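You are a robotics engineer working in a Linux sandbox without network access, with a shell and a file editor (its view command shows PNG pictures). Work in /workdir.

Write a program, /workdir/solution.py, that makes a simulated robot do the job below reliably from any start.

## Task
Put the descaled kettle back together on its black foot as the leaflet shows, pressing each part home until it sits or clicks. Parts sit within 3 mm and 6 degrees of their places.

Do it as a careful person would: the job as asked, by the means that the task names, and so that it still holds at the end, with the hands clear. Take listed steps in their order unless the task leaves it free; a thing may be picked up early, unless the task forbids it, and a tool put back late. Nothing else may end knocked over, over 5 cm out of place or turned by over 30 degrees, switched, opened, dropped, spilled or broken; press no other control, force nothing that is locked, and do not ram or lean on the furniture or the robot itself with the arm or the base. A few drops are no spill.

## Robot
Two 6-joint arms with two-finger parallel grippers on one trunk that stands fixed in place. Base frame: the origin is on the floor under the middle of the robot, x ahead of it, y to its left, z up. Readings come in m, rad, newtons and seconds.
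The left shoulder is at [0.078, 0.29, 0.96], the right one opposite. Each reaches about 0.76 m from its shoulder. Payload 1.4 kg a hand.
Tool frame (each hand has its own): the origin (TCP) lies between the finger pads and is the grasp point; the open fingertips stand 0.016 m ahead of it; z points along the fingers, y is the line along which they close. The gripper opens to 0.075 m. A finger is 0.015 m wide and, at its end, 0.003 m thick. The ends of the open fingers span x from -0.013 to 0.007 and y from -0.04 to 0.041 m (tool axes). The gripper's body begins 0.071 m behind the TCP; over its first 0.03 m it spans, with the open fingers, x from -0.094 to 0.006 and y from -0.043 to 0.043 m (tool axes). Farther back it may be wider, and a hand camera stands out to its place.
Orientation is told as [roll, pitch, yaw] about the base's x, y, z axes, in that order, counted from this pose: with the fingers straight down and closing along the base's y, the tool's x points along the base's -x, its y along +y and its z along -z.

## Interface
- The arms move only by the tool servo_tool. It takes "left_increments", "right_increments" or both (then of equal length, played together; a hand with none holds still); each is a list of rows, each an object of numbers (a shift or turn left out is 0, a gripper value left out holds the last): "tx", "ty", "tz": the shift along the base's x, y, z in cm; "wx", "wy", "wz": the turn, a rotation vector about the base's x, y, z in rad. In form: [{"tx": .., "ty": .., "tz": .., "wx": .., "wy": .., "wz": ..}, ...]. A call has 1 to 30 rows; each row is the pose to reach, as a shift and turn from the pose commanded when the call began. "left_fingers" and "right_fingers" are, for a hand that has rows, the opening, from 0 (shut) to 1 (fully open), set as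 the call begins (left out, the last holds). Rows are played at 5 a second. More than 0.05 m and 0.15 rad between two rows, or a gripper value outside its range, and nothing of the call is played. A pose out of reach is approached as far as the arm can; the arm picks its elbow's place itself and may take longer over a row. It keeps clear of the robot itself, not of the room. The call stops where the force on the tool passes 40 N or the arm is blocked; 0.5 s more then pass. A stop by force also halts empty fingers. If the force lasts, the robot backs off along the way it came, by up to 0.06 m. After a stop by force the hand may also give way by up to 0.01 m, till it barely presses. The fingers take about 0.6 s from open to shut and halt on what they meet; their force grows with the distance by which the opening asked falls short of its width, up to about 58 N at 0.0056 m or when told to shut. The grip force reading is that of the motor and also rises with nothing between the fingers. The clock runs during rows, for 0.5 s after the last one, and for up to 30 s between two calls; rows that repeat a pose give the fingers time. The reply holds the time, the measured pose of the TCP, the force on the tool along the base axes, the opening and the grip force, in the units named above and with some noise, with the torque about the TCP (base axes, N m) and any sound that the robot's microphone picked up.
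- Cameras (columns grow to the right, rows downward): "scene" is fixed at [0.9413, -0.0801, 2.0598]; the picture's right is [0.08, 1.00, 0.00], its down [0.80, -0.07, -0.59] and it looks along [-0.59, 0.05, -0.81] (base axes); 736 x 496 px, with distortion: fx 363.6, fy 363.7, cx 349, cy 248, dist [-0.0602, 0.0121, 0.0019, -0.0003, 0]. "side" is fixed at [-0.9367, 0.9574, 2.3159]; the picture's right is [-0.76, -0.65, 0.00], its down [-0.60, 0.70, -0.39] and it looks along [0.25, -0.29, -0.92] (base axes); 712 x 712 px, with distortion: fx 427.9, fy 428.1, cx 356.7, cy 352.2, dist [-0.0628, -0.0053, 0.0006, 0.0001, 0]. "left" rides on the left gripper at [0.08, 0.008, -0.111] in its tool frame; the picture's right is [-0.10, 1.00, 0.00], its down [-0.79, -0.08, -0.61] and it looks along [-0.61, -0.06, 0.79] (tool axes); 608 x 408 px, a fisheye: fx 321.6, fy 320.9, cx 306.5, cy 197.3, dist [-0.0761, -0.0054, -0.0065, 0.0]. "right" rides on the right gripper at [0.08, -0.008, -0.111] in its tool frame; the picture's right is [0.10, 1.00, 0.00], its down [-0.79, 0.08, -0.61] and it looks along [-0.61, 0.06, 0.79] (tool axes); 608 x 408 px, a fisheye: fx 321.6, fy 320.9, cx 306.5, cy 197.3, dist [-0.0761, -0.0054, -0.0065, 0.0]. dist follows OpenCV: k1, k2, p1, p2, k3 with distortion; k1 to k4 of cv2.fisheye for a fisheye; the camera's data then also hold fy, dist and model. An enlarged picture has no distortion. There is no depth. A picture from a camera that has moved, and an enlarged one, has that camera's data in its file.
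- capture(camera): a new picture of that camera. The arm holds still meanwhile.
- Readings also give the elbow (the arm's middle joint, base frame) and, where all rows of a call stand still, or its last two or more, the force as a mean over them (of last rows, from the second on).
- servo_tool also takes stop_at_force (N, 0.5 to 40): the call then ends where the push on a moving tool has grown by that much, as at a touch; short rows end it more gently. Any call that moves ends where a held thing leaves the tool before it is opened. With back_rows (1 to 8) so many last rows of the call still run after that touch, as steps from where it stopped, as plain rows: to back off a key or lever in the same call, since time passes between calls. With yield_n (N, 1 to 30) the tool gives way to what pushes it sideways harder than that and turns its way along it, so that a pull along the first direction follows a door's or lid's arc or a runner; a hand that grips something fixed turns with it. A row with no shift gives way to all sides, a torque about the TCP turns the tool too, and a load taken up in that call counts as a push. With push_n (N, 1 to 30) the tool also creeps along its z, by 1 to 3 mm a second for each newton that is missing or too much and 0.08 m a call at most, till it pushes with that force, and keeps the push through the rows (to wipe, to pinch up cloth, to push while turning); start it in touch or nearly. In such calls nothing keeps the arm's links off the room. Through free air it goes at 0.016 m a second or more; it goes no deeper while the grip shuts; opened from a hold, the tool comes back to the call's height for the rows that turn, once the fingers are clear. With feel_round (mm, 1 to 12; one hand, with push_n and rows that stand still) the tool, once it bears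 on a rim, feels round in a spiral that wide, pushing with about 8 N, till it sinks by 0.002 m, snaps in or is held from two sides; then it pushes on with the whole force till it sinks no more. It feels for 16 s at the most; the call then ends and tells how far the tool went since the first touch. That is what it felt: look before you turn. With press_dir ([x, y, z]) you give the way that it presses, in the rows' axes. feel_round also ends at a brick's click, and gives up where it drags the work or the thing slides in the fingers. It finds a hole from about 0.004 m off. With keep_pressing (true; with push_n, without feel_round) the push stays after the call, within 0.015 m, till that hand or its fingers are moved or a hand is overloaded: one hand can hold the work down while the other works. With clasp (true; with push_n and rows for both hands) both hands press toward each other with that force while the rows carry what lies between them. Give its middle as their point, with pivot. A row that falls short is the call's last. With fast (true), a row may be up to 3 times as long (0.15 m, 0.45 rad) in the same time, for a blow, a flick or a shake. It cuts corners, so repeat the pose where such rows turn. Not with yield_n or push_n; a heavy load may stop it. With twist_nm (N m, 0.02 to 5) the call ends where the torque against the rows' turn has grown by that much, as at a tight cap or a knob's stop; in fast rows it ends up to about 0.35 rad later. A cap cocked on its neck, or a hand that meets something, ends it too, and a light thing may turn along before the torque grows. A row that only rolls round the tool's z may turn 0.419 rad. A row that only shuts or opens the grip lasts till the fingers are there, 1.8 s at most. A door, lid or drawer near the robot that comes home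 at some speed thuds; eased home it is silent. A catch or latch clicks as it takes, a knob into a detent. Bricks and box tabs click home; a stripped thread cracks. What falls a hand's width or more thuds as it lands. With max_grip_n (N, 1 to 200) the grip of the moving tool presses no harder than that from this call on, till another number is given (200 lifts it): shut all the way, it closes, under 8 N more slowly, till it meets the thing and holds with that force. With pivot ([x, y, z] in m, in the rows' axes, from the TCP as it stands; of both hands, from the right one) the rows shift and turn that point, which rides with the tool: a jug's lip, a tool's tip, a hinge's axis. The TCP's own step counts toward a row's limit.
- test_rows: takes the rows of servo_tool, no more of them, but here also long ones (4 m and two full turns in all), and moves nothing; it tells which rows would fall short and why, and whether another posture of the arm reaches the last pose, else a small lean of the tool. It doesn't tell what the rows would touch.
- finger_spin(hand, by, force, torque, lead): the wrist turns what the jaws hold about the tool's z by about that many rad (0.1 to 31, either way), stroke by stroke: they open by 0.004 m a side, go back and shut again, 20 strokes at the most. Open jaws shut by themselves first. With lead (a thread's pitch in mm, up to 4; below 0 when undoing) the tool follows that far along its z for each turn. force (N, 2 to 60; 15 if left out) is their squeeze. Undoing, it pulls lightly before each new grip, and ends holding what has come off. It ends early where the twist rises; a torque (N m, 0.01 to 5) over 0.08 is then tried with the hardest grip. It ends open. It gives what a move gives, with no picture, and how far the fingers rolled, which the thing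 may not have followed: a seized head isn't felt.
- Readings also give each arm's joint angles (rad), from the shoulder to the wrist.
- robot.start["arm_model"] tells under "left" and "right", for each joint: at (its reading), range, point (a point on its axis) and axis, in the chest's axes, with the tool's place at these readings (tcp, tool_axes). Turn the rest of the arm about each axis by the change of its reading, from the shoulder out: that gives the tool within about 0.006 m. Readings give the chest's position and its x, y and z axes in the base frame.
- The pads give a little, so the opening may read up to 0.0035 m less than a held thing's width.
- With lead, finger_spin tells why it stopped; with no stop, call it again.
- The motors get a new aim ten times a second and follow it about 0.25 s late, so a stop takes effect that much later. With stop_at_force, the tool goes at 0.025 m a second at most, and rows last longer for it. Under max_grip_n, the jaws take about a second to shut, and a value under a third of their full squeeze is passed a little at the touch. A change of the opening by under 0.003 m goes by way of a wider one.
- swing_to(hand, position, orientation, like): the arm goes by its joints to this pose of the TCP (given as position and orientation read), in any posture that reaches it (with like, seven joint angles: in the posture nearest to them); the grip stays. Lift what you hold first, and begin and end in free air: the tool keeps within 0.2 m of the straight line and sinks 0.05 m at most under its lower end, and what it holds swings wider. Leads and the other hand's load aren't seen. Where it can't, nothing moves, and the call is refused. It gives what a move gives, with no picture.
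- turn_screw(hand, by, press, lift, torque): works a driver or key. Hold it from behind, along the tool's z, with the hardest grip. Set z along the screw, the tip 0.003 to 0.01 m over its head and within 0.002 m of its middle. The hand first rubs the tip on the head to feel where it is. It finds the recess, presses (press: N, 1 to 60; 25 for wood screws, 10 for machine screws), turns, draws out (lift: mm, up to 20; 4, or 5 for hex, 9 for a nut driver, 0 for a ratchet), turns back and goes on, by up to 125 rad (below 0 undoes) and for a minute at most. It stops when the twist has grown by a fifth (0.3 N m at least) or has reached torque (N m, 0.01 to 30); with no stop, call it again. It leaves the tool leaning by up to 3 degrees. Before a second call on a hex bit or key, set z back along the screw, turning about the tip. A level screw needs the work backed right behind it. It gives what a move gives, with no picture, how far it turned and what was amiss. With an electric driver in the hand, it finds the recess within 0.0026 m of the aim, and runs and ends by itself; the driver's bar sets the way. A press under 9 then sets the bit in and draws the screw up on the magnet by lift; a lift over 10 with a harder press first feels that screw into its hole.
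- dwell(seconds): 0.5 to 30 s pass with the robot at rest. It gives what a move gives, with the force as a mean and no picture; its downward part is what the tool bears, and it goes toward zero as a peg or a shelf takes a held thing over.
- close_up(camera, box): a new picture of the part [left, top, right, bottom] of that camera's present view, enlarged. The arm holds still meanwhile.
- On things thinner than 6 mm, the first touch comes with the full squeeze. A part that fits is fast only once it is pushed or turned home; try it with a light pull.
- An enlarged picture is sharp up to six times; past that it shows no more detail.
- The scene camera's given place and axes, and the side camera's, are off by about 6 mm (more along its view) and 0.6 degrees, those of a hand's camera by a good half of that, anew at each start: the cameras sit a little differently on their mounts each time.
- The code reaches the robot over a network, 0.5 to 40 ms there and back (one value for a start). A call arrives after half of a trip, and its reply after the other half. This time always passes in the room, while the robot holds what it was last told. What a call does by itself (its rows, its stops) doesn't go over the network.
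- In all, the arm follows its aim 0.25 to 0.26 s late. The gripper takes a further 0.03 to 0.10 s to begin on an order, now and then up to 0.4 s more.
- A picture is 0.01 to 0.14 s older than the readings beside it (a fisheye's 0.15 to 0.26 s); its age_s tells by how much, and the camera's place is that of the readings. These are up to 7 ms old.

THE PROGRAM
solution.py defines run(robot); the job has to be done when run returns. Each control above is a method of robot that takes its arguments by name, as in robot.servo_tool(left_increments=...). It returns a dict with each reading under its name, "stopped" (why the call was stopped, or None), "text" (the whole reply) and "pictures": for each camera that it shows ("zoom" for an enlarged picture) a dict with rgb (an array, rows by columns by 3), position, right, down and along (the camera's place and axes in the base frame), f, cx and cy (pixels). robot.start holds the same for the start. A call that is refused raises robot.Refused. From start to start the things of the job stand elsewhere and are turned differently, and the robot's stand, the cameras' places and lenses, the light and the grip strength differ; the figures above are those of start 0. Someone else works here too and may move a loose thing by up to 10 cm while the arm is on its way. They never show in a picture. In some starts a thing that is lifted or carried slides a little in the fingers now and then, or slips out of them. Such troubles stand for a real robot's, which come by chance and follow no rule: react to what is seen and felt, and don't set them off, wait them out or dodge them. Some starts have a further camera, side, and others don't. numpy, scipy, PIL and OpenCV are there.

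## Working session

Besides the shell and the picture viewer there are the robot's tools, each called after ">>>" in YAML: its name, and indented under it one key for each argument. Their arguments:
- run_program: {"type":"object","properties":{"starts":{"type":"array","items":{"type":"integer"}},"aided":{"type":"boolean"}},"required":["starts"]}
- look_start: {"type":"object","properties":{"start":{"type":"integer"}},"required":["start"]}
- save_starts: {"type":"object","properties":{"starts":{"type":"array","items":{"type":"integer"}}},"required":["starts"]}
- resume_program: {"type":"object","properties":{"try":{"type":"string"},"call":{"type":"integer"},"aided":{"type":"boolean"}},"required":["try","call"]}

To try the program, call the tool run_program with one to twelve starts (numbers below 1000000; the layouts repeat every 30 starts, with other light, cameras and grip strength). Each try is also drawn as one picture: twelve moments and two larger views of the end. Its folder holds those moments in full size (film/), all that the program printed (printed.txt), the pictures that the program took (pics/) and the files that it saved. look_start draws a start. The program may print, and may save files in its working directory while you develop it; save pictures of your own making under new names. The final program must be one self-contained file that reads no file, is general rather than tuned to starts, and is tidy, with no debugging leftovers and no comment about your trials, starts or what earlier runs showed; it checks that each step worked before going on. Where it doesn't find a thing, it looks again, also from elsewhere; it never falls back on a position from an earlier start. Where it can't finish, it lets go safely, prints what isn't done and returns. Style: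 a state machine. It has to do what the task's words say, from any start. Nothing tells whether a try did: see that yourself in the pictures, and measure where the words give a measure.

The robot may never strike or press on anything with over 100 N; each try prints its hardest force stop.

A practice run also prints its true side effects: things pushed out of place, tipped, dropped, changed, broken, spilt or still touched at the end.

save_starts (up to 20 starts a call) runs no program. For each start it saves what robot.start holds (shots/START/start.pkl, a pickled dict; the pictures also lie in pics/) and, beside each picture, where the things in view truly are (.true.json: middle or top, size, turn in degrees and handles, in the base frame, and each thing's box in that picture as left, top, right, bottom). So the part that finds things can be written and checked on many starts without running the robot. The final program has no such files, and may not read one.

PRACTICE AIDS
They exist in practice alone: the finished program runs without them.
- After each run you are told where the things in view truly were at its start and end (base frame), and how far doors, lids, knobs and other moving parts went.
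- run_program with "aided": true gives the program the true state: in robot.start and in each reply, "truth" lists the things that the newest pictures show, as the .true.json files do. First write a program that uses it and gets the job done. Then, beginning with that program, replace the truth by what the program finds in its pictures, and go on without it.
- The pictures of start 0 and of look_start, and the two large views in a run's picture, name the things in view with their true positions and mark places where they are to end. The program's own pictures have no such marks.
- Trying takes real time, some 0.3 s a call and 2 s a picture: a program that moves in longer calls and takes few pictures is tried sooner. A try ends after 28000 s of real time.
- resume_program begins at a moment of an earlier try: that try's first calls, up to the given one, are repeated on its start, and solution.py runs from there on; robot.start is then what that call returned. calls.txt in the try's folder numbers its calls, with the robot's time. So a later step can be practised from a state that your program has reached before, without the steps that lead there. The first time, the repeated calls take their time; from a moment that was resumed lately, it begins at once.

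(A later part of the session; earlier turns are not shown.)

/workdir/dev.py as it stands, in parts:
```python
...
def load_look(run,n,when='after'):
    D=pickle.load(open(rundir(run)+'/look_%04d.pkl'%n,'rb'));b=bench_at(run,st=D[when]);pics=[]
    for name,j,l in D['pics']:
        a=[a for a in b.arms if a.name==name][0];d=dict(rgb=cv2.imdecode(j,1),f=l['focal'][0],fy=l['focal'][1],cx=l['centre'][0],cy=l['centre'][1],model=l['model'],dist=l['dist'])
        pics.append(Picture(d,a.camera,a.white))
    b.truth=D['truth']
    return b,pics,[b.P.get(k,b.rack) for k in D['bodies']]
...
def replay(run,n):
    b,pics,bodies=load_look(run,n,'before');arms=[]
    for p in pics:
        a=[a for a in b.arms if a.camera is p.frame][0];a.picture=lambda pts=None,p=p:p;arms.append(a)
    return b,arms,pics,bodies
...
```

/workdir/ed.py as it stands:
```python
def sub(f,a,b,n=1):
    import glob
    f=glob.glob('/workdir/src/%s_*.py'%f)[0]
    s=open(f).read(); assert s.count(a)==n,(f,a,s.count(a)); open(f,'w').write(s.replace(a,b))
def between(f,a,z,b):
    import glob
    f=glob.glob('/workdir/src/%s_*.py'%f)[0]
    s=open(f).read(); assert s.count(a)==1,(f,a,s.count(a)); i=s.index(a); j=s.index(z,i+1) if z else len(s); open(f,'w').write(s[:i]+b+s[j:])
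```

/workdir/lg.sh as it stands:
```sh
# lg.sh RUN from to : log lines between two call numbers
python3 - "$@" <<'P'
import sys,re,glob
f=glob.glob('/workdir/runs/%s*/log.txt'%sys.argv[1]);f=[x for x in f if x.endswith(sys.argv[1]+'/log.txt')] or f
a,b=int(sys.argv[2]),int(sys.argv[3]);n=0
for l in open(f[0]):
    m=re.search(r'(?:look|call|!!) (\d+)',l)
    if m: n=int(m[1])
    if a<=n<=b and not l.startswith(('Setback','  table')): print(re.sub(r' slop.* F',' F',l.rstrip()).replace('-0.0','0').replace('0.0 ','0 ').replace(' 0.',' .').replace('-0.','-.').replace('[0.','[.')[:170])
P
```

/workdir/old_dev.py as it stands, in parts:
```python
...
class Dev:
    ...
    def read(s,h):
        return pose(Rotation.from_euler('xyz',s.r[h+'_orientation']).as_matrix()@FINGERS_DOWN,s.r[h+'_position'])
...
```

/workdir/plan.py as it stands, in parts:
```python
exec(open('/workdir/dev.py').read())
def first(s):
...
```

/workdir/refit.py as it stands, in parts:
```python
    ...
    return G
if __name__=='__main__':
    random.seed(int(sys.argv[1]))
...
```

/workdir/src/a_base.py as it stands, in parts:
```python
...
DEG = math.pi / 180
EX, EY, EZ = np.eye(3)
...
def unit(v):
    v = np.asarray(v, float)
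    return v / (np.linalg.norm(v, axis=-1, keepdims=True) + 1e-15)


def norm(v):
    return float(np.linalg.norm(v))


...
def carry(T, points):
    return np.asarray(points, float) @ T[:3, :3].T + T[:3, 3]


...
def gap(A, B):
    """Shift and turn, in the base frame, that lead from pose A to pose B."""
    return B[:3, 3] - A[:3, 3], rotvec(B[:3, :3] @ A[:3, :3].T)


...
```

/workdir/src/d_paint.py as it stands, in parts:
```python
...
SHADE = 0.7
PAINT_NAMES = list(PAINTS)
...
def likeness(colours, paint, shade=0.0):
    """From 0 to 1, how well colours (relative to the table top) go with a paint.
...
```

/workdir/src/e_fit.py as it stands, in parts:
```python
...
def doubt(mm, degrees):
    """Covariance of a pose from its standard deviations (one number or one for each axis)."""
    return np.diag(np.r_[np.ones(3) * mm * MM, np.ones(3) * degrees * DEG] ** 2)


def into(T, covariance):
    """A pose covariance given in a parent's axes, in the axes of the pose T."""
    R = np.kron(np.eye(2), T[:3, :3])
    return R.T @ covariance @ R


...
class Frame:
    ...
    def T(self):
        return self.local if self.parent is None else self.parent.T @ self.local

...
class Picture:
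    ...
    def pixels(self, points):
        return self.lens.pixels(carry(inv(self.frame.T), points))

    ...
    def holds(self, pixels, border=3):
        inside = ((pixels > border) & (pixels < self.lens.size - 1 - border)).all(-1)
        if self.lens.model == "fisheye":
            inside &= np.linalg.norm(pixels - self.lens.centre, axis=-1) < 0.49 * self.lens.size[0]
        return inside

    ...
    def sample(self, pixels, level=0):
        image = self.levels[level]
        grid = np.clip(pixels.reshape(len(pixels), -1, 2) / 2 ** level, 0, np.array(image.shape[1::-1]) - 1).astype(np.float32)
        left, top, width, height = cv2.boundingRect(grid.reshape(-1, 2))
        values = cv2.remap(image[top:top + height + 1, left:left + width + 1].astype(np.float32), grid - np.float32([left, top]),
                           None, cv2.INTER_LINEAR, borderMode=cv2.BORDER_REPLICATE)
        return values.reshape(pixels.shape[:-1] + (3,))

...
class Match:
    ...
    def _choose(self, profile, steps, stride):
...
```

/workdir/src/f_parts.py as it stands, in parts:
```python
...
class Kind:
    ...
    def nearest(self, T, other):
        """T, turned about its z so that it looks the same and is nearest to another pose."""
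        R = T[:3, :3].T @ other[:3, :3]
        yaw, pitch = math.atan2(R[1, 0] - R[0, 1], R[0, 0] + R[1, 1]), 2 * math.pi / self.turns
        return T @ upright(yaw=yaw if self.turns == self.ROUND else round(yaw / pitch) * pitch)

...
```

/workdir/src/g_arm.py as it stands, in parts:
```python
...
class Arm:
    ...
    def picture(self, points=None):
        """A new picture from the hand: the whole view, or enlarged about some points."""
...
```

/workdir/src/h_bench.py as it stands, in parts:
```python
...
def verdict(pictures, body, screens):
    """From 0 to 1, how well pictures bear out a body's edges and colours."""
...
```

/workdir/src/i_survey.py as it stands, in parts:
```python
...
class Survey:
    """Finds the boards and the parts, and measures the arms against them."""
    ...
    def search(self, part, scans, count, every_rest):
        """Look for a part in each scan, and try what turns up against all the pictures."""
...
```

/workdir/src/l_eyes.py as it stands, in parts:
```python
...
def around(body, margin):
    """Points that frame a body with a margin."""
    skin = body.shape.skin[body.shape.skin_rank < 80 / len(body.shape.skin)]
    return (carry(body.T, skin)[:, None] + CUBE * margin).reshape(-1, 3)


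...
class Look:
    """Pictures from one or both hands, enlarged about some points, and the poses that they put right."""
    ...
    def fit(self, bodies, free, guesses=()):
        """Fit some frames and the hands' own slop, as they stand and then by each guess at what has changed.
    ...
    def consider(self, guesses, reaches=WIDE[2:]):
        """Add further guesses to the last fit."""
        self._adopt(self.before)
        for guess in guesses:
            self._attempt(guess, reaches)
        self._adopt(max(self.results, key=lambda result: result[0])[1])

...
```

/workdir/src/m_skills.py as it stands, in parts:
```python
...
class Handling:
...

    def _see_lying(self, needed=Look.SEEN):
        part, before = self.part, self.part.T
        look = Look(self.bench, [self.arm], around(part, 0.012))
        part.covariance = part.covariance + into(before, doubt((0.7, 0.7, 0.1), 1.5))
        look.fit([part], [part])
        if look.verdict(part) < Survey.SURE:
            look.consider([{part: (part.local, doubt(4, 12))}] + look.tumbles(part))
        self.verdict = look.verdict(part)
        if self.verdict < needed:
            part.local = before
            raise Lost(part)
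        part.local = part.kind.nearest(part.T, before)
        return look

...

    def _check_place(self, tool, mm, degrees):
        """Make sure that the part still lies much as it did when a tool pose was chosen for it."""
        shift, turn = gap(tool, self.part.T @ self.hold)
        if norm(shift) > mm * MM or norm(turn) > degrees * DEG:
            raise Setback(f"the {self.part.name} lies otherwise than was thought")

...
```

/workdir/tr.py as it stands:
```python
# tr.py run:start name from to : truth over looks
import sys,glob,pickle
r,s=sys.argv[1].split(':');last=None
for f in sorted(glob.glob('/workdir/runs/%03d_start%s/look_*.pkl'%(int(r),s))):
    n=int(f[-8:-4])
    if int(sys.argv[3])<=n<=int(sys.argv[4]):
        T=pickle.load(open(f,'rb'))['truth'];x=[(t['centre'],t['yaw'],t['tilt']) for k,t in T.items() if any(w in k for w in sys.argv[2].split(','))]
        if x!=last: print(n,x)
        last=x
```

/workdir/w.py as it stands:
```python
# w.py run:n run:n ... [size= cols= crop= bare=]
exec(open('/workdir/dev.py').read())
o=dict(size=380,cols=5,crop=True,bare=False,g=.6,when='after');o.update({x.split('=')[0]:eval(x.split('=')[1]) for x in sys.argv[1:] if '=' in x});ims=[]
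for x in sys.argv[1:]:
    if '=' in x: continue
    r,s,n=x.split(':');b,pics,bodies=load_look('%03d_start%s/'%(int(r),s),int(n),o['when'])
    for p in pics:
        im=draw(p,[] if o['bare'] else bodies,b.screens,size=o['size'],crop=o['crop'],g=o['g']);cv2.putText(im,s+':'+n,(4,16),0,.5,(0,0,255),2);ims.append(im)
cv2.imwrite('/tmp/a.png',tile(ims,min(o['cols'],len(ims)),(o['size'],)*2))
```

View /tmp/a.png

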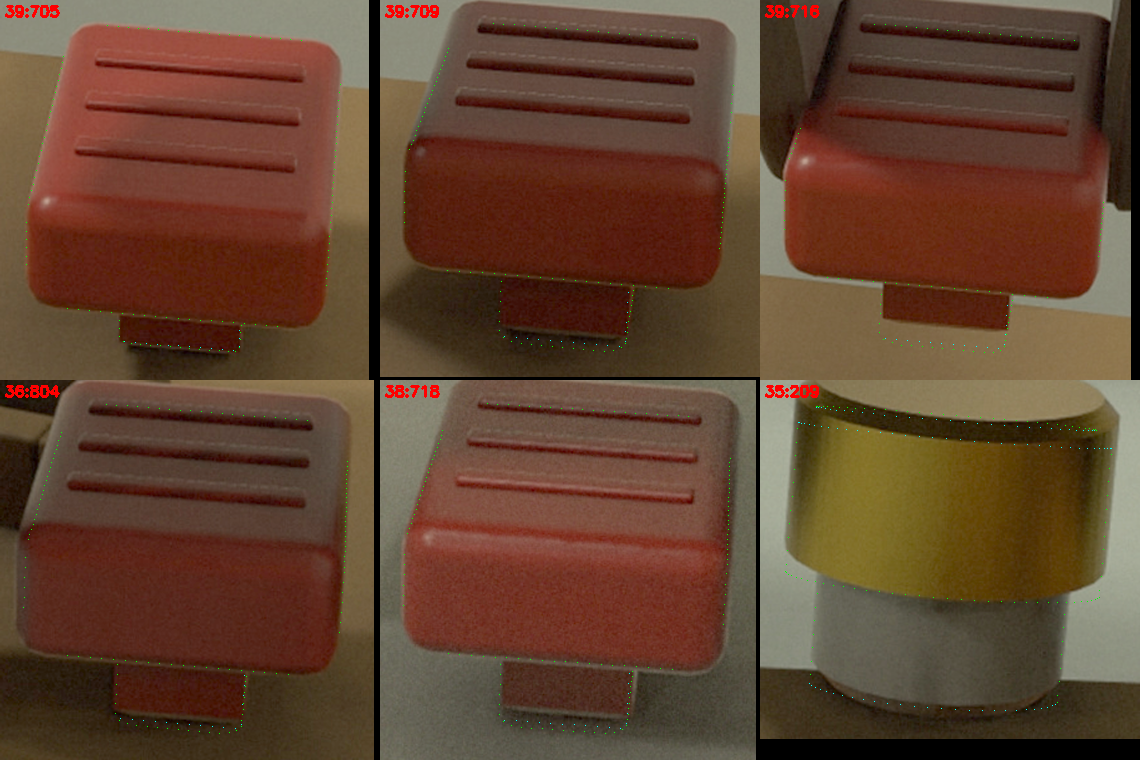

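```bash
cd /workdir; sed -n '/^class Match/,$p' src/e_*.py; sed -n '/def holds/,/def edges/p' src/e_*.py; sed -n '/def picture/,$p' src/g_*.py
```

```text
class Match:
    """The picture's edges that lie near a body's visible edges."""

    CHOICES = 3

    def __init__(self, picture, body, screens, reach, spacing=5):
        self.picture, self.body = picture, body
        shape, T = body.shape, body.T
        self.scale = picture.scale(body.middle)
        self.reach = max(3.0, reach * self.scale)
        level = int(np.clip(math.ceil(math.log2(self.reach / 9)), 0, 4))
        stride = 2 ** level
        spacing = max(spacing * math.sqrt(stride) / self.scale, shape.radius / 40)
        index, points, outward, outline = shape.edges_from(carry(inv(T), picture.eye), spacing)
        points, outward = carry(T, points), outward @ T[:3, :3].T
        keep = picture.open_to(points, [s for s in screens if s is not body])
        border = keep & (outline | (shape.kind[index] == Shape.MARK))
        if border.any():
            pixels = picture.pixels(points)
            crowded = math.hypot(max(1.2 * self.reach, 4), spacing * self.scale / 2)
            keep &= border | (cKDTree(pixels[border]).query(pixels)[0] > crowded)
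        self.index, points, outward, self.outline = index[keep], points[keep], outward[keep], outline[keep]
        self.count = len(self.index)
        if not self.count:
            return
        self.origin = picture.pixels(points)
        along = (picture.pixels(points + shape.tangent[self.index] @ T[:3, :3].T * 1e-5) - self.origin) / 1e-5
        self.share = np.minimum(np.linalg.norm(along, axis=1) * np.maximum(shape.length[self.index], spacing), 12)
        along = unit(along)
        self.normal = along[:, ::-1] * [1, -1]
        self.normal *= np.sign(((picture.pixels(points + outward * 1e-5) - self.origin) * self.normal).sum(1, keepdims=True))
        half = math.ceil(self.reach / stride) + 3
        steps = np.arange(-half, half + 1) * stride
        grid = (self.origin[:, None, None] + steps[:, None, None] * self.normal[:, None, None]
                + np.array([-1.5, 0, 1.5])[:, None] * stride * along[:, None, None])
        self._choose(picture.sample(grid, level).mean(2), steps, stride)

    def _choose(self, profile, steps, stride):
        shape = self.body.shape
        change = profile[:, 2:] - profile[:, :-2]
        change = np.sqrt((change ** 2).mean(2) + 2 * change.var(2))
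        before, peak, after = change[:, 1:-3], change[:, 2:-2], change[:, 3:-1]
        floor = 2.0 + 0.06 * profile[:, 3:-3].mean(2)
        quality = np.where((peak >= before) & (peak > after), peak ** 2 / (peak ** 2 + floor ** 2), 0)
        plain, like = (likeness(profile / self.picture.white, shape.paint[self.index, None], shade) for shade in (0, self.picture.shade))
        inner, outer = np.maximum(like[:, :-6], like[:, 1:-5]), np.maximum(like[:, 6:], like[:, 5:-1])
        border = (self.outline | (shape.kind[self.index] == Shape.MARK))[:, None]
        quality *= np.where(border, (0.1 + 0.9 * inner) * (1 - 0.4 * plain[:, 6:]), 0.1 + 0.5 * np.minimum(inner, outer))
        brighter = (profile[:, 5:-1] - profile[:, 1:-5]).sum(2) > 0
        quality *= np.where((shape.paint[self.index, None] == PAINT_NAMES.index("hole")) & ~brighter, 0.2, 1)
        strength = quality * np.sqrt(peak / (peak + 6 * floor))
        best = np.argsort(-strength, axis=1)[:, :self.CHOICES]
        exact = steps[3:-3] + stride * 0.5 * (before - after) / np.minimum(before - 2 * peak + after, -1e-6)
        self.found, self.quality, self.strength = (np.take_along_axis(a, best, 1) for a in (exact, quality, strength))

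    @property
    def grain(self):
        """How closely, in pixels, model and picture can be expected to agree."""
        return math.hypot(0.5, 0.15 * MM * self.scale)

    def misses(self):
        T = self.body.T
        points = carry(T, self.body.shape.contour(carry(inv(T), self.picture.eye), self.index)[0])
        probes = points[:, None] + np.vstack([np.zeros(3), np.eye(3) * 1e-6])
        across = ((self.picture.pixels(probes) - self.origin[:, None]) * self.normal[:, None]).sum(2)
        return points, (across[:, 1:] - across[:, :1]) / 1e-6, across[:, :1] - self.found

    def pulls(self, slack):
        """Points, gradients, residuals and weights, with the choices weighed at a share of the reach."""
        points, gradient, misses = self.misses()
        width = max(1.3 * self.grain, slack * self.reach)
        belief = self.strength * np.exp(-0.5 * np.minimum((misses / width) ** 2, 60))
        total = belief.sum(1)
        weight = total / (total + 0.25) * self.share / 25 / max(self.grain, 0.3 * width) ** 2
        return points, gradient, (belief * misses).sum(1) / (total + 1e-30), weight

    def support(self):
        """Length of the visible edges, in pixels, and how much of it the picture bears out."""
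        if not self.count:
            return 0.0, 0.0
        agree = (self.quality * np.exp(-0.5 * np.minimum((self.misses()[2] / (1.6 * self.grain)) ** 2, 60))).max(1)
        border = self.outline | (self.body.shape.kind[self.index] == Shape.MARK)
        weight = self.share * np.where(border, 1, 0.4)
        return float(weight.sum()), float(weight @ np.minimum(agree / np.where(border, 0.7, 0.45), 1))


def levers(frame, points, gradient):
    """How the residuals change with a small shift and turn of a frame that carries the points."""
    T = frame.T
    return np.hstack([gradient @ T[:3, :3], np.cross(points - T[:3, 3], gradient) @ T[:3, :3]])


def fit(pictures, bodies, screens, free, reaches, priors=None, spacing=5, covariance=None, means=0.0):
    """Move the free frames until the bodies' edges agree with the pictures.

    The reaches (mm) tell, round by round, how far from each edge to look. Returns the last
    round's matches and the covariance of the free frames.
    """
    priors = priors or [frame.local for frame in free]
    slots = {id(frame): np.arange(6 * i, 6 * i + 6) for i, frame in enumerate(free)}
    certainty = np.linalg.inv(linalg.block_diag(*[frame.covariance for frame in free]) if covariance is None else covariance)
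    matches, information = [], certainty
    for reach in reaches:
        matches = [Match(picture, body, screens, reach * MM, spacing) for picture in pictures for body in bodies
                   if picture.faces(body)]
        matches = [match for match in matches if match.count]
        for slack in (0.6, 0.4, 0.25, 0.15):
            information = certainty.copy()
            pull = certainty @ (np.concatenate([offset(prior, frame.local) for prior, frame in zip(priors, free)]) - means)
            for match in matches:
                points, gradient, residual, weight = match.pulls(slack)
                seen, seeing = match.body.line(), match.picture.frame.line()
                movers = [(1 if frame in seen else -1, frame) for frame in free if (frame in seen) != (frame in seeing)]
                if movers:
                    J = np.hstack([sign * levers(frame, points, gradient) for sign, frame in movers])
                    rows = np.concatenate([slots[id(frame)] for _, frame in movers])
                    information[np.ix_(rows, rows)] += (J.T * weight) @ J
                    pull[rows] += J.T @ (weight * residual)
            step = -np.linalg.solve(information, pull)
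            for frame in free:
                frame.local = nudged(frame.local, step[slots[id(frame)]])
    return matches, np.linalg.inv(information)


def score(matches, body=None):
    """The share of a body's visible edges that the pictures bear out."""
    sums = np.sum([(1e-9, 0)] + [m.support() for m in matches if body is None or m.body is body], axis=0)
    return sums[1] / sums[0]


class EdgeMap:
    """How strongly a picture shows edges of each direction, for sliding outlines across it."""

    BINS, FULL, STRIP = 8, 127, 128

    def __init__(self, picture, level):
        self.picture, self.stride = picture, 2 ** level
        image = np.pad(picture.levels[level], ((4, 4), (0, 0), (0, 0)), "edge")
        self.maps = np.concatenate([self._strip(image[top:top + self.STRIP + 8])[:, 4:-4] for top in range(0, len(image) - 8, self.STRIP)], 1)
        self.maps[:, [0, -1]] = self.maps[:, :, [0, -1]] = 0

    def _strip(self, image):
        grey = image.mean(2, np.float32, keepdims=True)
        image = grey + 1.7 * (image - grey)
        dx, dy = (cv2.Sobel(image, cv2.CV_32F, *order) / 4 for order in ((1, 0), (0, 1)))
        xx, yy, xy = (dx * dx).mean(2), (dy * dy).mean(2), (dx * dy).mean(2)
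        strength = self.FULL * (xx + yy) / (xx + yy + (3 + 0.1 * grey[..., 0]) ** 2)
        angle = np.arctan2(2 * xy, xx - yy)
        return np.stack([cv2.GaussianBlur(strength * (np.maximum(np.cos(angle - 2 * math.pi * b / self.BINS), 0) ** 2 - 0.15), (0, 0), 0.7)
                         for b in range(self.BINS)]).round().astype(np.int8)

    def _directions(self, points, tangents, weights):
        pixels = self.picture.pixels(points)
        along = self.picture.pixels(points + tangents * 1e-5) - pixels
        weights = weights * np.linalg.norm(along, axis=1)
        bins = np.round(np.arctan2(along[:, 0], -along[:, 1]) / math.pi * self.BINS).astype(int) % self.BINS
        return pixels, bins, (weights / (weights.sum() + 1e-15) / self.FULL).astype(np.float32)

    def agreement(self, points, tangents, weights, shifts):
        """How well edge points agree after each of some shifts in space."""
        _, bins, weights = self._directions(points, tangents, weights)
        cells = np.round(self.picture.pixels(points + shifts[:, None]) / self.stride)
        columns, rows = np.moveaxis(np.clip(cells, 0, np.array(self.maps.shape[:0:-1]) - 1).astype(int), -1, 0)
        return self.maps[bins, rows, columns] @ weights

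    def slide(self, points, tangents, weights, reach):
        """The shift in pixels, within the reach, at which edge points agree best, and how well."""
        pixels, bins, weights = self._directions(points, tangents, weights)
        steps = np.arange(-math.ceil(reach / self.stride), math.ceil(reach / self.stride) + 1)
        _, height, width = self.maps.shape
        columns, rows = (np.clip(np.round(pixels[:, k, None] / self.stride).astype(int) + steps, 0, size - 1)
                         for k, size in enumerate((width, height)))
        cells = ((bins[:, None] * height + rows) * width)[:, :, None] + columns[:, None]
        total = np.tensordot(weights, self.maps.ravel().take(cells), 1)
        row, column = np.unravel_index(total.argmax(), total.shape)
        return np.array([steps[column], steps[row]]) * self.stride, float(total[row, column])


def outline_of(picture, bodies, screens, spacing):
    """Visible edge points of some bodies, about so many pixels apart, with tangents and weights."""
    rows = []
    for body in bodies:
        T, shape = body.T, body.shape
        index, points, _, outline = shape.edges_from(carry(inv(T), picture.eye), spacing / picture.scale(body.middle))
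        points = carry(T, points)
        weights = np.where(outline | (shape.kind[index] == Shape.MARK), 1, 0.3)
        row = np.column_stack([points, shape.tangent[index] @ T[:3, :3].T, weights])
        rows.append(row if screens is None else row[picture.open_to(points, [s for s in screens if s is not body])])
    rows = np.vstack(rows)
    return rows[:, :3], rows[:, 3:6], rows[:, 6]
    def holds(self, pixels, border=3):
        inside = ((pixels > border) & (pixels < self.lens.size - 1 - border)).all(-1)
        if self.lens.model == "fisheye":
            inside &= np.linalg.norm(pixels - self.lens.centre, axis=-1) < 0.49 * self.lens.size[0]
        return inside

    def scale(self, point):
        """Pixels to the metre at a point."""
        return self.lens.focal[0] / norm(point - self.eye)

    def edges(self, point, detail):
    def picture(self, points=None):
        """A new picture from the hand: the whole view, or enlarged about some points."""
        if points is None:
            return Picture(self._call("capture", camera=self.name)["pictures"][self.name], self.camera, self.white)
        pixels = np.clip(self.lens.pixels(carry(inv(self.camera.T), points)), 0, self.lens.size - 1)
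        half = np.clip(np.ptp(pixels, axis=0).max() / 2, 50, self.lens.size[1] / 2 - 2)
        middle = np.clip((pixels.min(0) + pixels.max(0)) / 2, half, self.lens.size - 1 - half)
        box = [int(value) for value in (*(middle - half), *(middle + half))]
        return Picture(self._call("close_up", camera=self.name, box=box)["pictures"]["zoom"], self.camera, self.white)

    def posture(self, x, y, z, yaw=0, pitch=0, lean=0):
        """Joint angles for a tool pose told for the left arm, mirrored for the right (angles in degrees)."""
        place = np.array([x, self.side * y, z])
        out = unit((place - self.chain.points[0]) * (1, 1, 0))
        turn = rot(np.cross(out, EZ) * pitch * DEG) @ rot(out * self.side * lean * DEG) @ rot(EZ * self.side * yaw * DEG)
        return self.within_limits(self.solve(pose(turn @ FINGERS_DOWN, place))[0])

    @property
    def parked(self):
        return self.posture(0.2, 0.36, 1.08, 23, 40)
```

```bash
cd /workdir; cat > gp.py <<'E'
# replay grasp-pose looks
exec(open('/workdir/dev.py').read())
import re
def cases():
    for f in sorted(glob.glob('runs/028_start*/log.txt')):
        L=open(f).read().split('\n');run=f[5:-8]
        for i,l in enumerate(L):
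            if (l.startswith('  grip') or ('_check_place' in l and not re.search(r' (\S+ ){2,}\S+ free',L[i-1].split('/')[1]))) and L[i-1].startswith('  look') and 'MISS' not in L[i-1]: yield run,int(L[i-1].split()[1])
def go(run,n,tilt):
    b,arms,pics,bodies=replay(run,n);p=bodies[0];before=p.T
    if p.shape.radius>.04: return
    look=Look(b,arms)
    if tilt is None: p.covariance=p.covariance+into(before,doubt((.7,.7,.1),1.5))
    else: p.covariance=into(before,doubt((1,1,.5),(tilt,tilt,1.5)))
    look.fit([p],[p])
    if look.verdict(p)<Survey.SURE: look.consider([{p:(p.local,doubt(4,12))}])
    return p.kind.name,norm(gap(before,p.kind.nearest(p.T,before))[1][:2])/DEG,look.verdict(p),math.acos(min(1,max(p.T[2,:3]@(r@s)[2,:3] for r in p.kind.rests for s in p.kind.spins)))/DEG
if __name__=='__main__':
  for tilt in map(eval,sys.argv[1:]):
    R=[(c,go(*c,tilt)) for c in cases()];R=[(c,r) for c,r in R if r]
    print('tilt',tilt)
    for k in sorted({r[0] for c,r in R}):
        a=np.array([r[1:] for c,r in R if r[0]==k]);print('  ',k,len(a),'change mean %.1f max %.1f verdict %.2f offrest median %.1f'%(a[:,0].mean(),a[:,0].max(),a[:,1].mean(),np.median(a[:,2])),[(c[0][9:],c[1],round(r[1])) for c,r in R if r[0]==k and r[1]>3])
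E
time python3 gp.py None 0.4
```

```text
tilt None
   cap 15 change mean 4.9 max 19.4 verdict 0.68 offrest median 3.8 [('30', 649, 5), ('31', 991, 4), ('31', 1001, 4), ('31', 1052, 19), ('31', 1062, 3), ('32', 719, 6), ('33', 760, 6), ('35', 885, 5), ('36', 804, 4), ('38', 718, 7), ('39', 709, 5)]
   filter 20 change mean 1.3 max 3.5 verdict 0.80 offrest median 1.1 [('30', 431, 3), ('36', 594, 3)]
   knob 12 change mean 1.2 max 7.8 verdict 0.63 offrest median 0.9 [('36', 1076, 8)]
   lens 18 change mean 2.4 max 14.8 verdict 0.73 offrest median 0.9 [('18', 800, 15), ('32', 760, 9)]
   pipe 11 change mean 0.5 max 0.8 verdict 0.78 offrest median 0.3 []
   switch 13 change mean 0.3 max 1.1 verdict 0.77 offrest median 0.4 []
   thermostat 30 change mean 2.1 max 10.3 verdict 0.78 offrest median 0.7 [('35', 177, 9), ('35', 209, 9), ('35', 242, 10), ('35', 274, 9)]
tilt 0.4
   cap 15 change mean 5.3 max 29.3 verdict 0.70 offrest median 3.6 [('30', 649, 21), ('31', 991, 8), ('31', 1052, 29), ('33', 760, 7), ('35', 885, 6), ('39', 709, 6)]
   filter 20 change mean 0.4 max 1.5 verdict 0.81 offrest median 1.6 []
   knob 12 change mean 0.8 max 7.9 verdict 0.62 offrest median 0.9 [('36', 1076, 8)]
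   lens 18 change mean 1.0 max 15.1 verdict 0.71 offrest median 0.6 [('18', 800, 15)]
   pipe 11 change mean 0.1 max 0.2 verdict 0.78 offrest median 0.3 []
   switch 13 change mean 0.1 max 0.3 verdict 0.77 offrest median 0.4 []
   thermostat 30 change mean 0.7 max 10.3 verdict 0.78 offrest median 0.6 [('35', 242, 10)]
real	1m3.160s
user	1m2.383s
sys	0m0.632s
```

```bash
cd /workdir; PYTHONPATH=. python3 - <<'E'
from ed import *
sub('e','''        self._choose(picture.sample(grid, level).mean(2), steps, stride)
''','''        self._choose(picture.sample(grid, level).mean(2), steps, stride)
        self.strength *= picture.holds(grid[:, [3, -4], 1], 0).all(1, keepdims=True)
''')
E
time python3 gp.py None 0.4;  python3 w.py 28:30:649 28:33:760 28:35:885 28:31:991 28:31:1052 28:39:709 cols=3 when="'before'"; sed -n '/^def cap_shape/,/^$/p' src/f_*.py
```

```text
tilt None
   cap 15 change mean 4.9 max 19.4 verdict 0.68 offrest median 3.8 [('30', 649, 5), ('31', 991, 4), ('31', 1001, 4), ('31', 1052, 19), ('31', 1062, 3), ('32', 719, 6), ('33', 760, 6), ('35', 885, 5), ('36', 804, 4), ('38', 718, 7), ('39', 709, 5)]
   filter 20 change mean 1.3 max 3.5 verdict 0.80 offrest median 1.1 [('30', 431, 3), ('36', 594, 3)]
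   knob 12 change mean 1.2 max 7.8 verdict 0.63 offrest median 0.9 [('36', 1076, 8)]
   lens 18 change mean 2.4 max 14.8 verdict 0.73 offrest median 0.9 [('18', 800, 15), ('32', 760, 9)]
   pipe 11 change mean 0.5 max 0.8 verdict 0.78 offrest median 0.3 []
   switch 13 change mean 0.3 max 1.1 verdict 0.77 offrest median 0.4 []
   thermostat 30 change mean 2.1 max 10.3 verdict 0.78 offrest median 0.7 [('35', 177, 9), ('35', 209, 9), ('35', 242, 10), ('35', 274, 9)]
tilt 0.4
   cap 15 change mean 5.3 max 29.3 verdict 0.70 offrest median 3.6 [('30', 649, 21), ('31', 991, 8), ('31', 1052, 29), ('33', 760, 7), ('35', 885, 6), ('39', 709, 6)]
   filter 20 change mean 0.4 max 1.5 verdict 0.81 offrest median 1.6 []
   knob 12 change mean 0.8 max 7.9 verdict 0.62 offrest median 0.9 [('36', 1076, 8)]
   lens 18 change mean 1.0 max 15.1 verdict 0.71 offrest median 0.6 [('18', 800, 15)]
   pipe 11 change mean 0.1 max 0.2 verdict 0.78 offrest median 0.3 []
   switch 13 change mean 0.1 max 0.3 verdict 0.77 offrest median 0.4 []
   thermostat 30 change mean 0.7 max 10.3 verdict 0.78 offrest median 0.6 [('35', 242, 10)]
def cap_shape():
    return Shape(0.7).box("red", (-11, 11), (-9.5, 9.5), (8, 17), 2.5).hull("red", peg_corners(4, 4, 8)).finish()

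real	0m58.270s
user	0m58.033s
sys	0m0.412s
```

View /tmp/a.png

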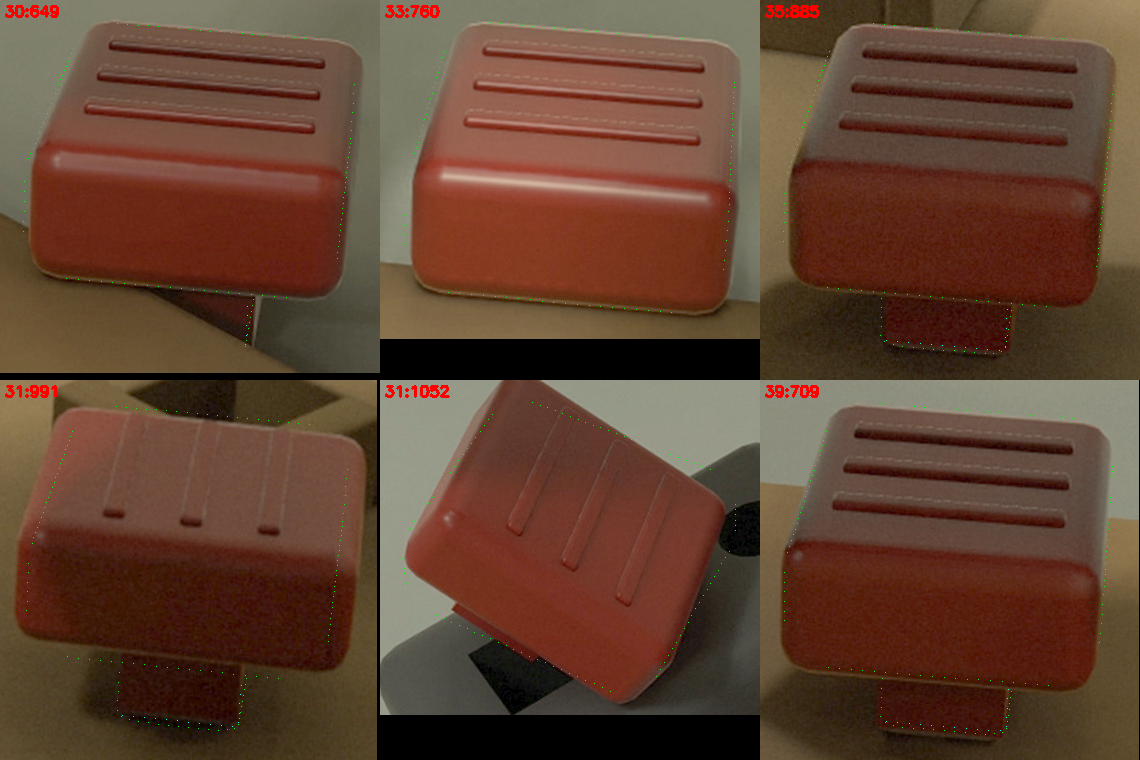

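```bash
cd /workdir; PYTHONPATH=. python3 - <<'E'
from ed import *
sub('e','''        self.strength *= picture.holds(grid[:, [3, -4], 1], 0).all(1, keepdims=True)
''','')
E
cat src/d_*.py; sed -n '/^def thermostat_shape/,/^$/p;/^def lens_shape/,/^$/p;/^def knob_shape/,/^$/p' src/f_*.py; cat > /tmp/t.py <<'E'
exec(open('/workdir/gp.py').read().split('def go')[0])
for run,n in cases():
    b,pics,bodies=load_look(run,n,'before');p=bodies[0];pic=pics[0];pic.shade=SHADE
    if p.kind.name not in('cap','thermostat','lens') or p.T[2,2]<.95: continue
    top=p.shape.skin[:,2].max();w=unit((p.middle-pic.eye)*(1,1,0));pts=np.array([carry(p.T,EZ*top)+w*k*p.kind.girth for k in (.3,.7)])
    c=pic.sample(pic.pixels(pts),2)/pic.white;pa=np.full(2,PAINT_NAMES.index(p.kind.paint))
    l=likeness(c,pa,SHADE)
    if l.min()<.7: print(p.kind.name,run[9:],n,'elev %.0f'%(math.asin(unit(pic.eye-pts[0])[2])/DEG),c[1],l)
E
python3 /tmp/t.py | sort
```

```text
# ----------------------------------------------------------------- colours

# Ranges of log brightness, log(red / green) and log(green / blue), relative to the table top.
PAINTS = {
    "hole": ((-9, 9), (-9, 9), (-9, 9)),
    "any": ((-9, 9), (-9, 9), (-9, 9)),
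    "black": ((-9, -0.75), (-0.1, 0.25), (-0.2, 0.35)),
    "slate": ((-1.5, -0.25), (-0.03, 0.1), (-0.15, 0.05)),
    "grey": ((-1.3, 0.05), (-0.02, 0.13), (-0.12, 0.15)),
    "steel": ((-1.3, 9), (-0.02, 0.22), (-0.12, 0.26)),
    "cream": ((-0.5, 9), (0.04, 0.17), (-0.05, 0.2)),
    "wood": ((-1.5, 0.2), (0.24, 0.42), (0.26, 0.65)),
    "yellow": ((-1.3, 9), (0.12, 0.42), (0.75, 9)),
    "brass": ((-1.3, 9), (0.12, 0.42), (0.45, 9)),
    "orange": ((-1.2, 9), (0.45, 0.9), (0.55, 9)),
    "copper": ((-9, 9), (0.3, 0.7), (0.2, 1.0)),
    "red": ((-9, 9), (0.7, 9), (-0.15, 0.55)),
    "blue": ((-9, 9), (-9, -0.12), (-9, -0.12)),
}
SHADE = 0.7
PAINT_NAMES = list(PAINTS)
PAINT_RANGES = np.array(list(PAINTS.values()), np.float32)


def tones(colours):
    logs = np.log(colours + np.float32(0.04))
    return np.log(colours.mean(-1) + np.float32(0.02)), logs[..., 0] - logs[..., 1], logs[..., 1] - logs[..., 2]


def likeness(colours, paint, shade=0.0):
    """From 0 to 1, how well colours (relative to the table top) go with a paint.

    The shade tells what it counts if they go with it only as it would look in a shadow. Glare pales a paint.
    """
    def agreement(dimming, softness):
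        excess = 0
        for k, (tone, soft) in enumerate(zip(seen, (0.25, 0.08, 0.12))):
            low, high = PAINT_RANGES[paint, k, 0], PAINT_RANGES[paint, k, 1]
            low = np.minimum(low, low * vividness) if k else low - dimming
            excess = excess + (np.maximum(np.maximum(low - tone, tone - high), 0) / (soft * softness)) ** 2
        return np.exp(-0.5 * np.minimum(excess, 60))

    seen = tones(colours)
    vividness = np.clip(0.85 - seen[0], 0.45, 1)
    return np.maximum(agreement(0, 1), shade * agreement(1.2, 1.6)) if shade else agreement(0, 1)


def bareness(colours):
    """From 0 to 1, how much colours look like the bare table or a bare board."""
    bright, red, green = tones(colours)
    table = np.exp(-(red / 0.03) ** 2 - (green / 0.05) ** 2 - (bright / 0.55) ** 4)
    return np.maximum(table, np.exp(-((red - 0.3) / 0.09) ** 4 - ((green - 0.38) / 0.2) ** 4 - ((bright + 0.5) / 0.55) ** 4))
def thermostat_shape():
    return Shape(0.8).rod("yellow", 9.5, 8, 18, bevels=(0, 1)).lathe("steel", [(0, 0), (6.5, 0), (7.5, 1.5), (7.5, 8)]).finish()

def lens_shape():
    return Shape(0.6).lathe("orange", [(0, 0), (2.3, 0), (3, 1), (3, 8), (6, 8), (6, 16.3), (4, 19), (0, 19)]).finish()

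def knob_shape():
    return Shape(1).rod("black", 15.8, 0, 21, bevels=(0, 1)).bore(7.5, (0, 0, 0), -EZ).finish()

cap 30 649 elev 23 [0.54 0.32 0.3 ] [0.1  0.15]
cap 31 1001 elev 21 [0.77 0.39 0.36] [1.   0.68]
cap 31 991 elev 28 [0.58 0.31 0.27] [0.56 0.43]
cap 32 719 elev 28 [0.42 0.27 0.24] [0.06 0.04]
cap 33 760 elev 25 [0.68 0.38 0.35] [0.87 0.33]
cap 34 657 elev 19 [0.4  0.25 0.22] [0.04 0.05]
cap 35 885 elev 26 [0.49 0.29 0.27] [0.2  0.11]
cap 36 804 elev 27 [0.23 0.09 0.08] [0.06 0.99]
cap 37 718 elev 26 [0.68 0.36 0.32] [0.04 0.48]
cap 38 718 elev 28 [0.44 0.28 0.25] [0.07 0.05]
cap 39 709 elev 26 [0.43 0.29 0.26] [0.04 0.03]
lens 18 800 elev 14 [1.24 1.15 1.12] [0.01 0.03]
lens 30 707 elev 17 [1.01 0.7  0.53] [0.54 0.17]
lens 31 1196 elev 34 [0.32 0.2  0.1 ] [0.57 0.67]
lens 32 760 elev 12 [0.88 0.68 0.58] [0.03 0.02]
lens 32 796 elev 45 [0.71 0.45 0.3 ] [1.   0.47]
lens 33 802 elev 21 [0.64 0.61 0.57] [0.02 0.  ]
lens 34 728 elev 21 [0.57 0.52 0.46] [0.02 0.  ]
lens 36 870 elev 28 [0.45 0.31 0.22] [0.29 0.19]
lens 37 769 elev 26 [0.26 0.17 0.09] [0.07 0.5 ]
lens 38 780 elev 23 [0.8  0.49 0.35] [0.33 0.31]
lens 38 844 elev 32 [0.57 0.41 0.28] [0.3 0.2]
lens 39 766 elev 20 [0.8  0.66 0.57] [0.   0.01]
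thermostat 35 177 elev 10 [0.81 0.66 0.5 ] [0.03 0.03]
thermostat 35 209 elev 12 [0.82 0.65 0.46] [0.06 0.06]
thermostat 35 242 elev 13 [0.8  0.63 0.43] [0.08 0.08]
thermostat 35 274 elev 11 [0.69 0.55 0.4 ] [0.06 0.05]
thermostat 35 288 elev 14 [0.89 0.71 0.49] [0.1  0.08]
thermostat 37 158 elev 16 [0.36 0.27 0.13] [0.51 0.48]
```

```bash
cd /workdir; PYTHONPATH=. python3 - <<'E'
from ed import *
sub('e','''        self._choose(picture.sample(grid, level).mean(2), steps, stride)

    def _choose(self, profile, steps, stride):
        shape = self.body.shape
''','''        sheen = np.interp(outward[:, 2], (0.75, 0.85), (0, 0.65)) * self.outline * GLOSSY[shape.paint[self.index]]
        self._choose(picture.sample(grid, level).mean(2), steps, stride, sheen[:, None])

    def _choose(self, profile, steps, stride, sheen):
        """Pick the likeliest edges across each point; a glossy top that is seen at a low angle may show any colour."""
        shape = self.body.shape
''')
sub('e','''        quality *= np.where(border, (0.1 + 0.9 * inner) * (1 - 0.4 * plain[:, 6:]), 0.1 + 0.5 * np.minimum(inner, outer))
''','''        quality *= np.where(border, np.maximum((0.1 + 0.9 * inner) * (1 - 0.4 * plain[:, 6:]), sheen), 0.1 + 0.5 * np.minimum(inner, outer))
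''')
sub('d','''PAINT_RANGES = ''','''GLOSSY = np.isin(PAINT_NAMES, ("yellow", "orange", "red"))
PAINT_RANGES = ''')
E
time python3 gp.py None 0.4 0.8
```

```text
tilt None
   cap 15 change mean 4.1 max 19.4 verdict 0.71 offrest median 3.0 [('30', 649, 5), ('31', 991, 3), ('31', 1001, 4), ('31', 1052, 19), ('31', 1062, 5), ('33', 760, 7), ('35', 885, 5), ('36', 804, 4), ('37', 718, 5)]
   filter 20 change mean 1.3 max 3.5 verdict 0.80 offrest median 1.1 [('30', 431, 3), ('36', 594, 3)]
   knob 12 change mean 1.2 max 7.8 verdict 0.63 offrest median 0.9 [('36', 1076, 8)]
   lens 18 change mean 1.0 max 3.0 verdict 0.75 offrest median 0.7 []
   pipe 11 change mean 0.5 max 0.8 verdict 0.78 offrest median 0.3 []
   switch 13 change mean 0.3 max 1.1 verdict 0.77 offrest median 0.4 []
   thermostat 30 change mean 1.6 max 9.2 verdict 0.79 offrest median 0.6 [('35', 177, 9), ('35', 242, 3), ('35', 274, 9)]
tilt 0.4
   cap 15 change mean 2.9 max 29.3 verdict 0.73 offrest median 1.7 [('31', 991, 8), ('31', 1052, 29), ('36', 804, 4)]
   filter 20 change mean 0.4 max 1.5 verdict 0.81 offrest median 1.6 []
   knob 12 change mean 0.8 max 7.9 verdict 0.62 offrest median 0.9 [('36', 1076, 8)]
   lens 18 change mean 0.2 max 0.4 verdict 0.74 offrest median 0.6 []
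   pipe 11 change mean 0.1 max 0.2 verdict 0.78 offrest median 0.3 []
   switch 13 change mean 0.1 max 0.3 verdict 0.77 offrest median 0.4 []
   thermostat 30 change mean 0.5 max 1.4 verdict 0.80 offrest median 0.6 []
tilt 0.8
   cap 15 change mean 3.2 max 29.4 verdict 0.71 offrest median 1.5 [('30', 649, 3), ('31', 1052, 29), ('33', 760, 4)]
   filter 20 change mean 0.9 max 2.8 verdict 0.80 offrest median 1.3 []
   knob 12 change mean 0.6 max 2.1 verdict 0.62 offrest median 0.9 []
   lens 18 change mean 0.5 max 1.1 verdict 0.74 offrest median 0.5 []
   pipe 11 change mean 0.2 max 0.4 verdict 0.78 offrest median 0.2 []
   switch 13 change mean 0.2 max 0.7 verdict 0.77 offrest median 0.4 []
   thermostat 30 change mean 0.9 max 2.5 verdict 0.81 offrest median 0.5 []
real	1m29.502s
user	1m28.871s
sys	0m0.623s
```

```bash
cd /workdir; PYTHONPATH=. python3 - <<'E'
from ed import *
sub('m','''    def _see_lying(self, needed=Look.SEEN):
        part, before = self.part, self.part.T
        look = Look(self.bench, [self.arm], around(part, 0.012))
        part.covariance = part.covariance + into(before, doubt((0.7, 0.7, 0.1), 1.5))
''','''    def _see_lying(self, needed=Look.SEEN):
        part, before = self.part, self.part.T
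        look = Look(self.bench, [self.arm], around(part, 0.012))
        part.covariance = into(before, doubt((1, 1, 0.5), (0.6, 0.6, 2)))
''')
E
sh lg.sh 028_start31 978 1062 | grep -v "g[0-9]*/\(11\)\|^==" | cut -c1-135; python3 tr.py 28:31 cap 978 1062
```

```text
  look 983 g0/4 .93 .85 .42 .33 free d [0 .1 0] [.2 .1 -.3] MISS [-.3 0 .6] [0 .5 -.6] F -2.9
rocker cap r2.0[32/7 32/4] pinch [ .   .  14.3] pad [-.  . 11.] from [ .43 -.27  .75] to [.43 .07 .91] rise 16 call 987
  look 990 g0/3 .53 .00 .11 .68 free d [-.5 1.5 -.4] [.6 .6 -.8] F 2.0
  look 991 g0/2 .56 free d [.3 -1.6 -.7] [2.7 2.3 -5.2] F 2.0
!! 991 the rocker cap lies otherwise than was thought < take take _check_place
rocker cap r2.8[33/7 32/4] pinch [ .   .  14.3] pad [ 2.5  .  12. ] from [ .44 -.27  .75] to [.43 .07 .91] rise 18 call 995
  look 997 g0/3 .89 .71 .84 .64 free d [-.6 -2.5 -.7] [.5 -.5 .3] F 2.7
  look 998 g0/2 .94 free d [1.4 1.5 -.2] [.6 -.2 .5] F 2.7
  look 1001 g0/2 .74 free d [.6 .4 -.2] [-2.7 2.6 -.3] F .5
  grip 18.0 force 31
  look 1013 g0/3 .65 held d [1.3 .2 -.7] [.7 2.0 .2] F -1.7
  look 1013 g0/7 .65 held d [1.3 .2 -.7] [.7 2.0 .2] F -1.7
  look 1018 g2/3 .84 .85 .93 .41 held d [-.7 .1 -1.0] [-.5 -5.7 -.3] MISS [.3 1.3 19.7] [4.7 -1.2 -.1] F -1.7
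  look 1022 g0/3 .88 .82 .93 .39 held d [0 0 -.1] [.1 0 .1] MISS [.5 -.6 11.2] [-.1 -.1 -.2] F -.9
  look 1032 g0/3 .86 .87 .93 .39 held d [0 0 .1] [0 0 .1] MISS [.1 .2 16.0] [0 .1 0] F -1.6
  bear 0: Fz 2.9 short [.9 .8 5.1]
  look 1035 g0/3 .84 .76 .93 .39 held d [0 0 0] [.1 -.1 .0] MISS [.9 .6 7.2] [.6 -.5 -.1] F 2.9
  rub: Fz 2.4 short [.8 0 -5.0]
  look 1038 g0/3 .80 .79 .94 .42 held d [0 0 .1] [0 -.4 -.1] MISS [.3 .1 1.5] [-.3 -.4 .2] F 2.4
  bear 0: Fz -.6 short [1.5 1.1 7.8]
  look 1043 g2/4 .46 .80 .93 .39 free d [-1.1 -1.5 -3.0] [-5.3 -13.8 -21.0] MISS [.9 -1.6 7.2] [10.8 -10.4 -20.8] F 1.0
  look 1043 g2/8 .46 .80 .93 .39 free d [-1.1 -1.5 -3.0] [-5.3 -13.8 -21.0] MISS [.9 -1.6 7.2] [10.8 -10.4 -20.8] F 1.0
!! 1043 the rocker cap is not in its seat < press run _see
rocker cap l2.0[27/7 20/4] pinch [ .   .  14.3] pad [ 2.5  .  12. ] from [.43 .07 .92] to [.43 .07 .91] rise 18 call 1049
  look 1051 g2/3 .67 .44 .00 .00 free d [-.1 -2.7 -.2] [1.3 -1.2 -36.3] F 1.3
  look 1052 g0/2 .75 free d [4.2 -.4 -.7] [5.9 -16.8 2.3] F 1.3
!! 1052 the rocker cap lies otherwise than was thought < take take _check_place
rocker cap l2.3[23/7 11/4] pinch [ .   .  14.3] pad [ .  . 11.] from [.44 .06 .91] to [.43 .07 .91] rise 16 call 1056
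  look 1058 g0/3 .97 .32 .00 .00 free d [1.6 1.6 .3] [-1.2 .6 3.0] F -1.3
  look 1059 g0/2 .96 free d [-2.5 .6 1.0] [.1 -.6 3.3] F -1.3
  look 1062 g0/2 .83 free d [.1 .3 .0] [.7 -2.9 1.4] F 1.5
  grip 18.3 force 31
983 [([0.435, -0.266, 0.756], 38.0, 0)]
1013 [([0.434, -0.267, 0.774], 38.0, 1)]
1018 [([0.432, 0.068, 0.932], 66.0, 4)]
1022 [([0.433, 0.067, 0.924], 66.0, 1)]
1032 [([0.432, 0.068, 0.928], 67.0, 2)]
1035 [([0.433, 0.068, 0.919], 67.0, 1)]
1038 [([0.432, 0.068, 0.914], 67.0, 3)]
1043 [([0.431, 0.063, 0.92], 21.0, 45)]
```

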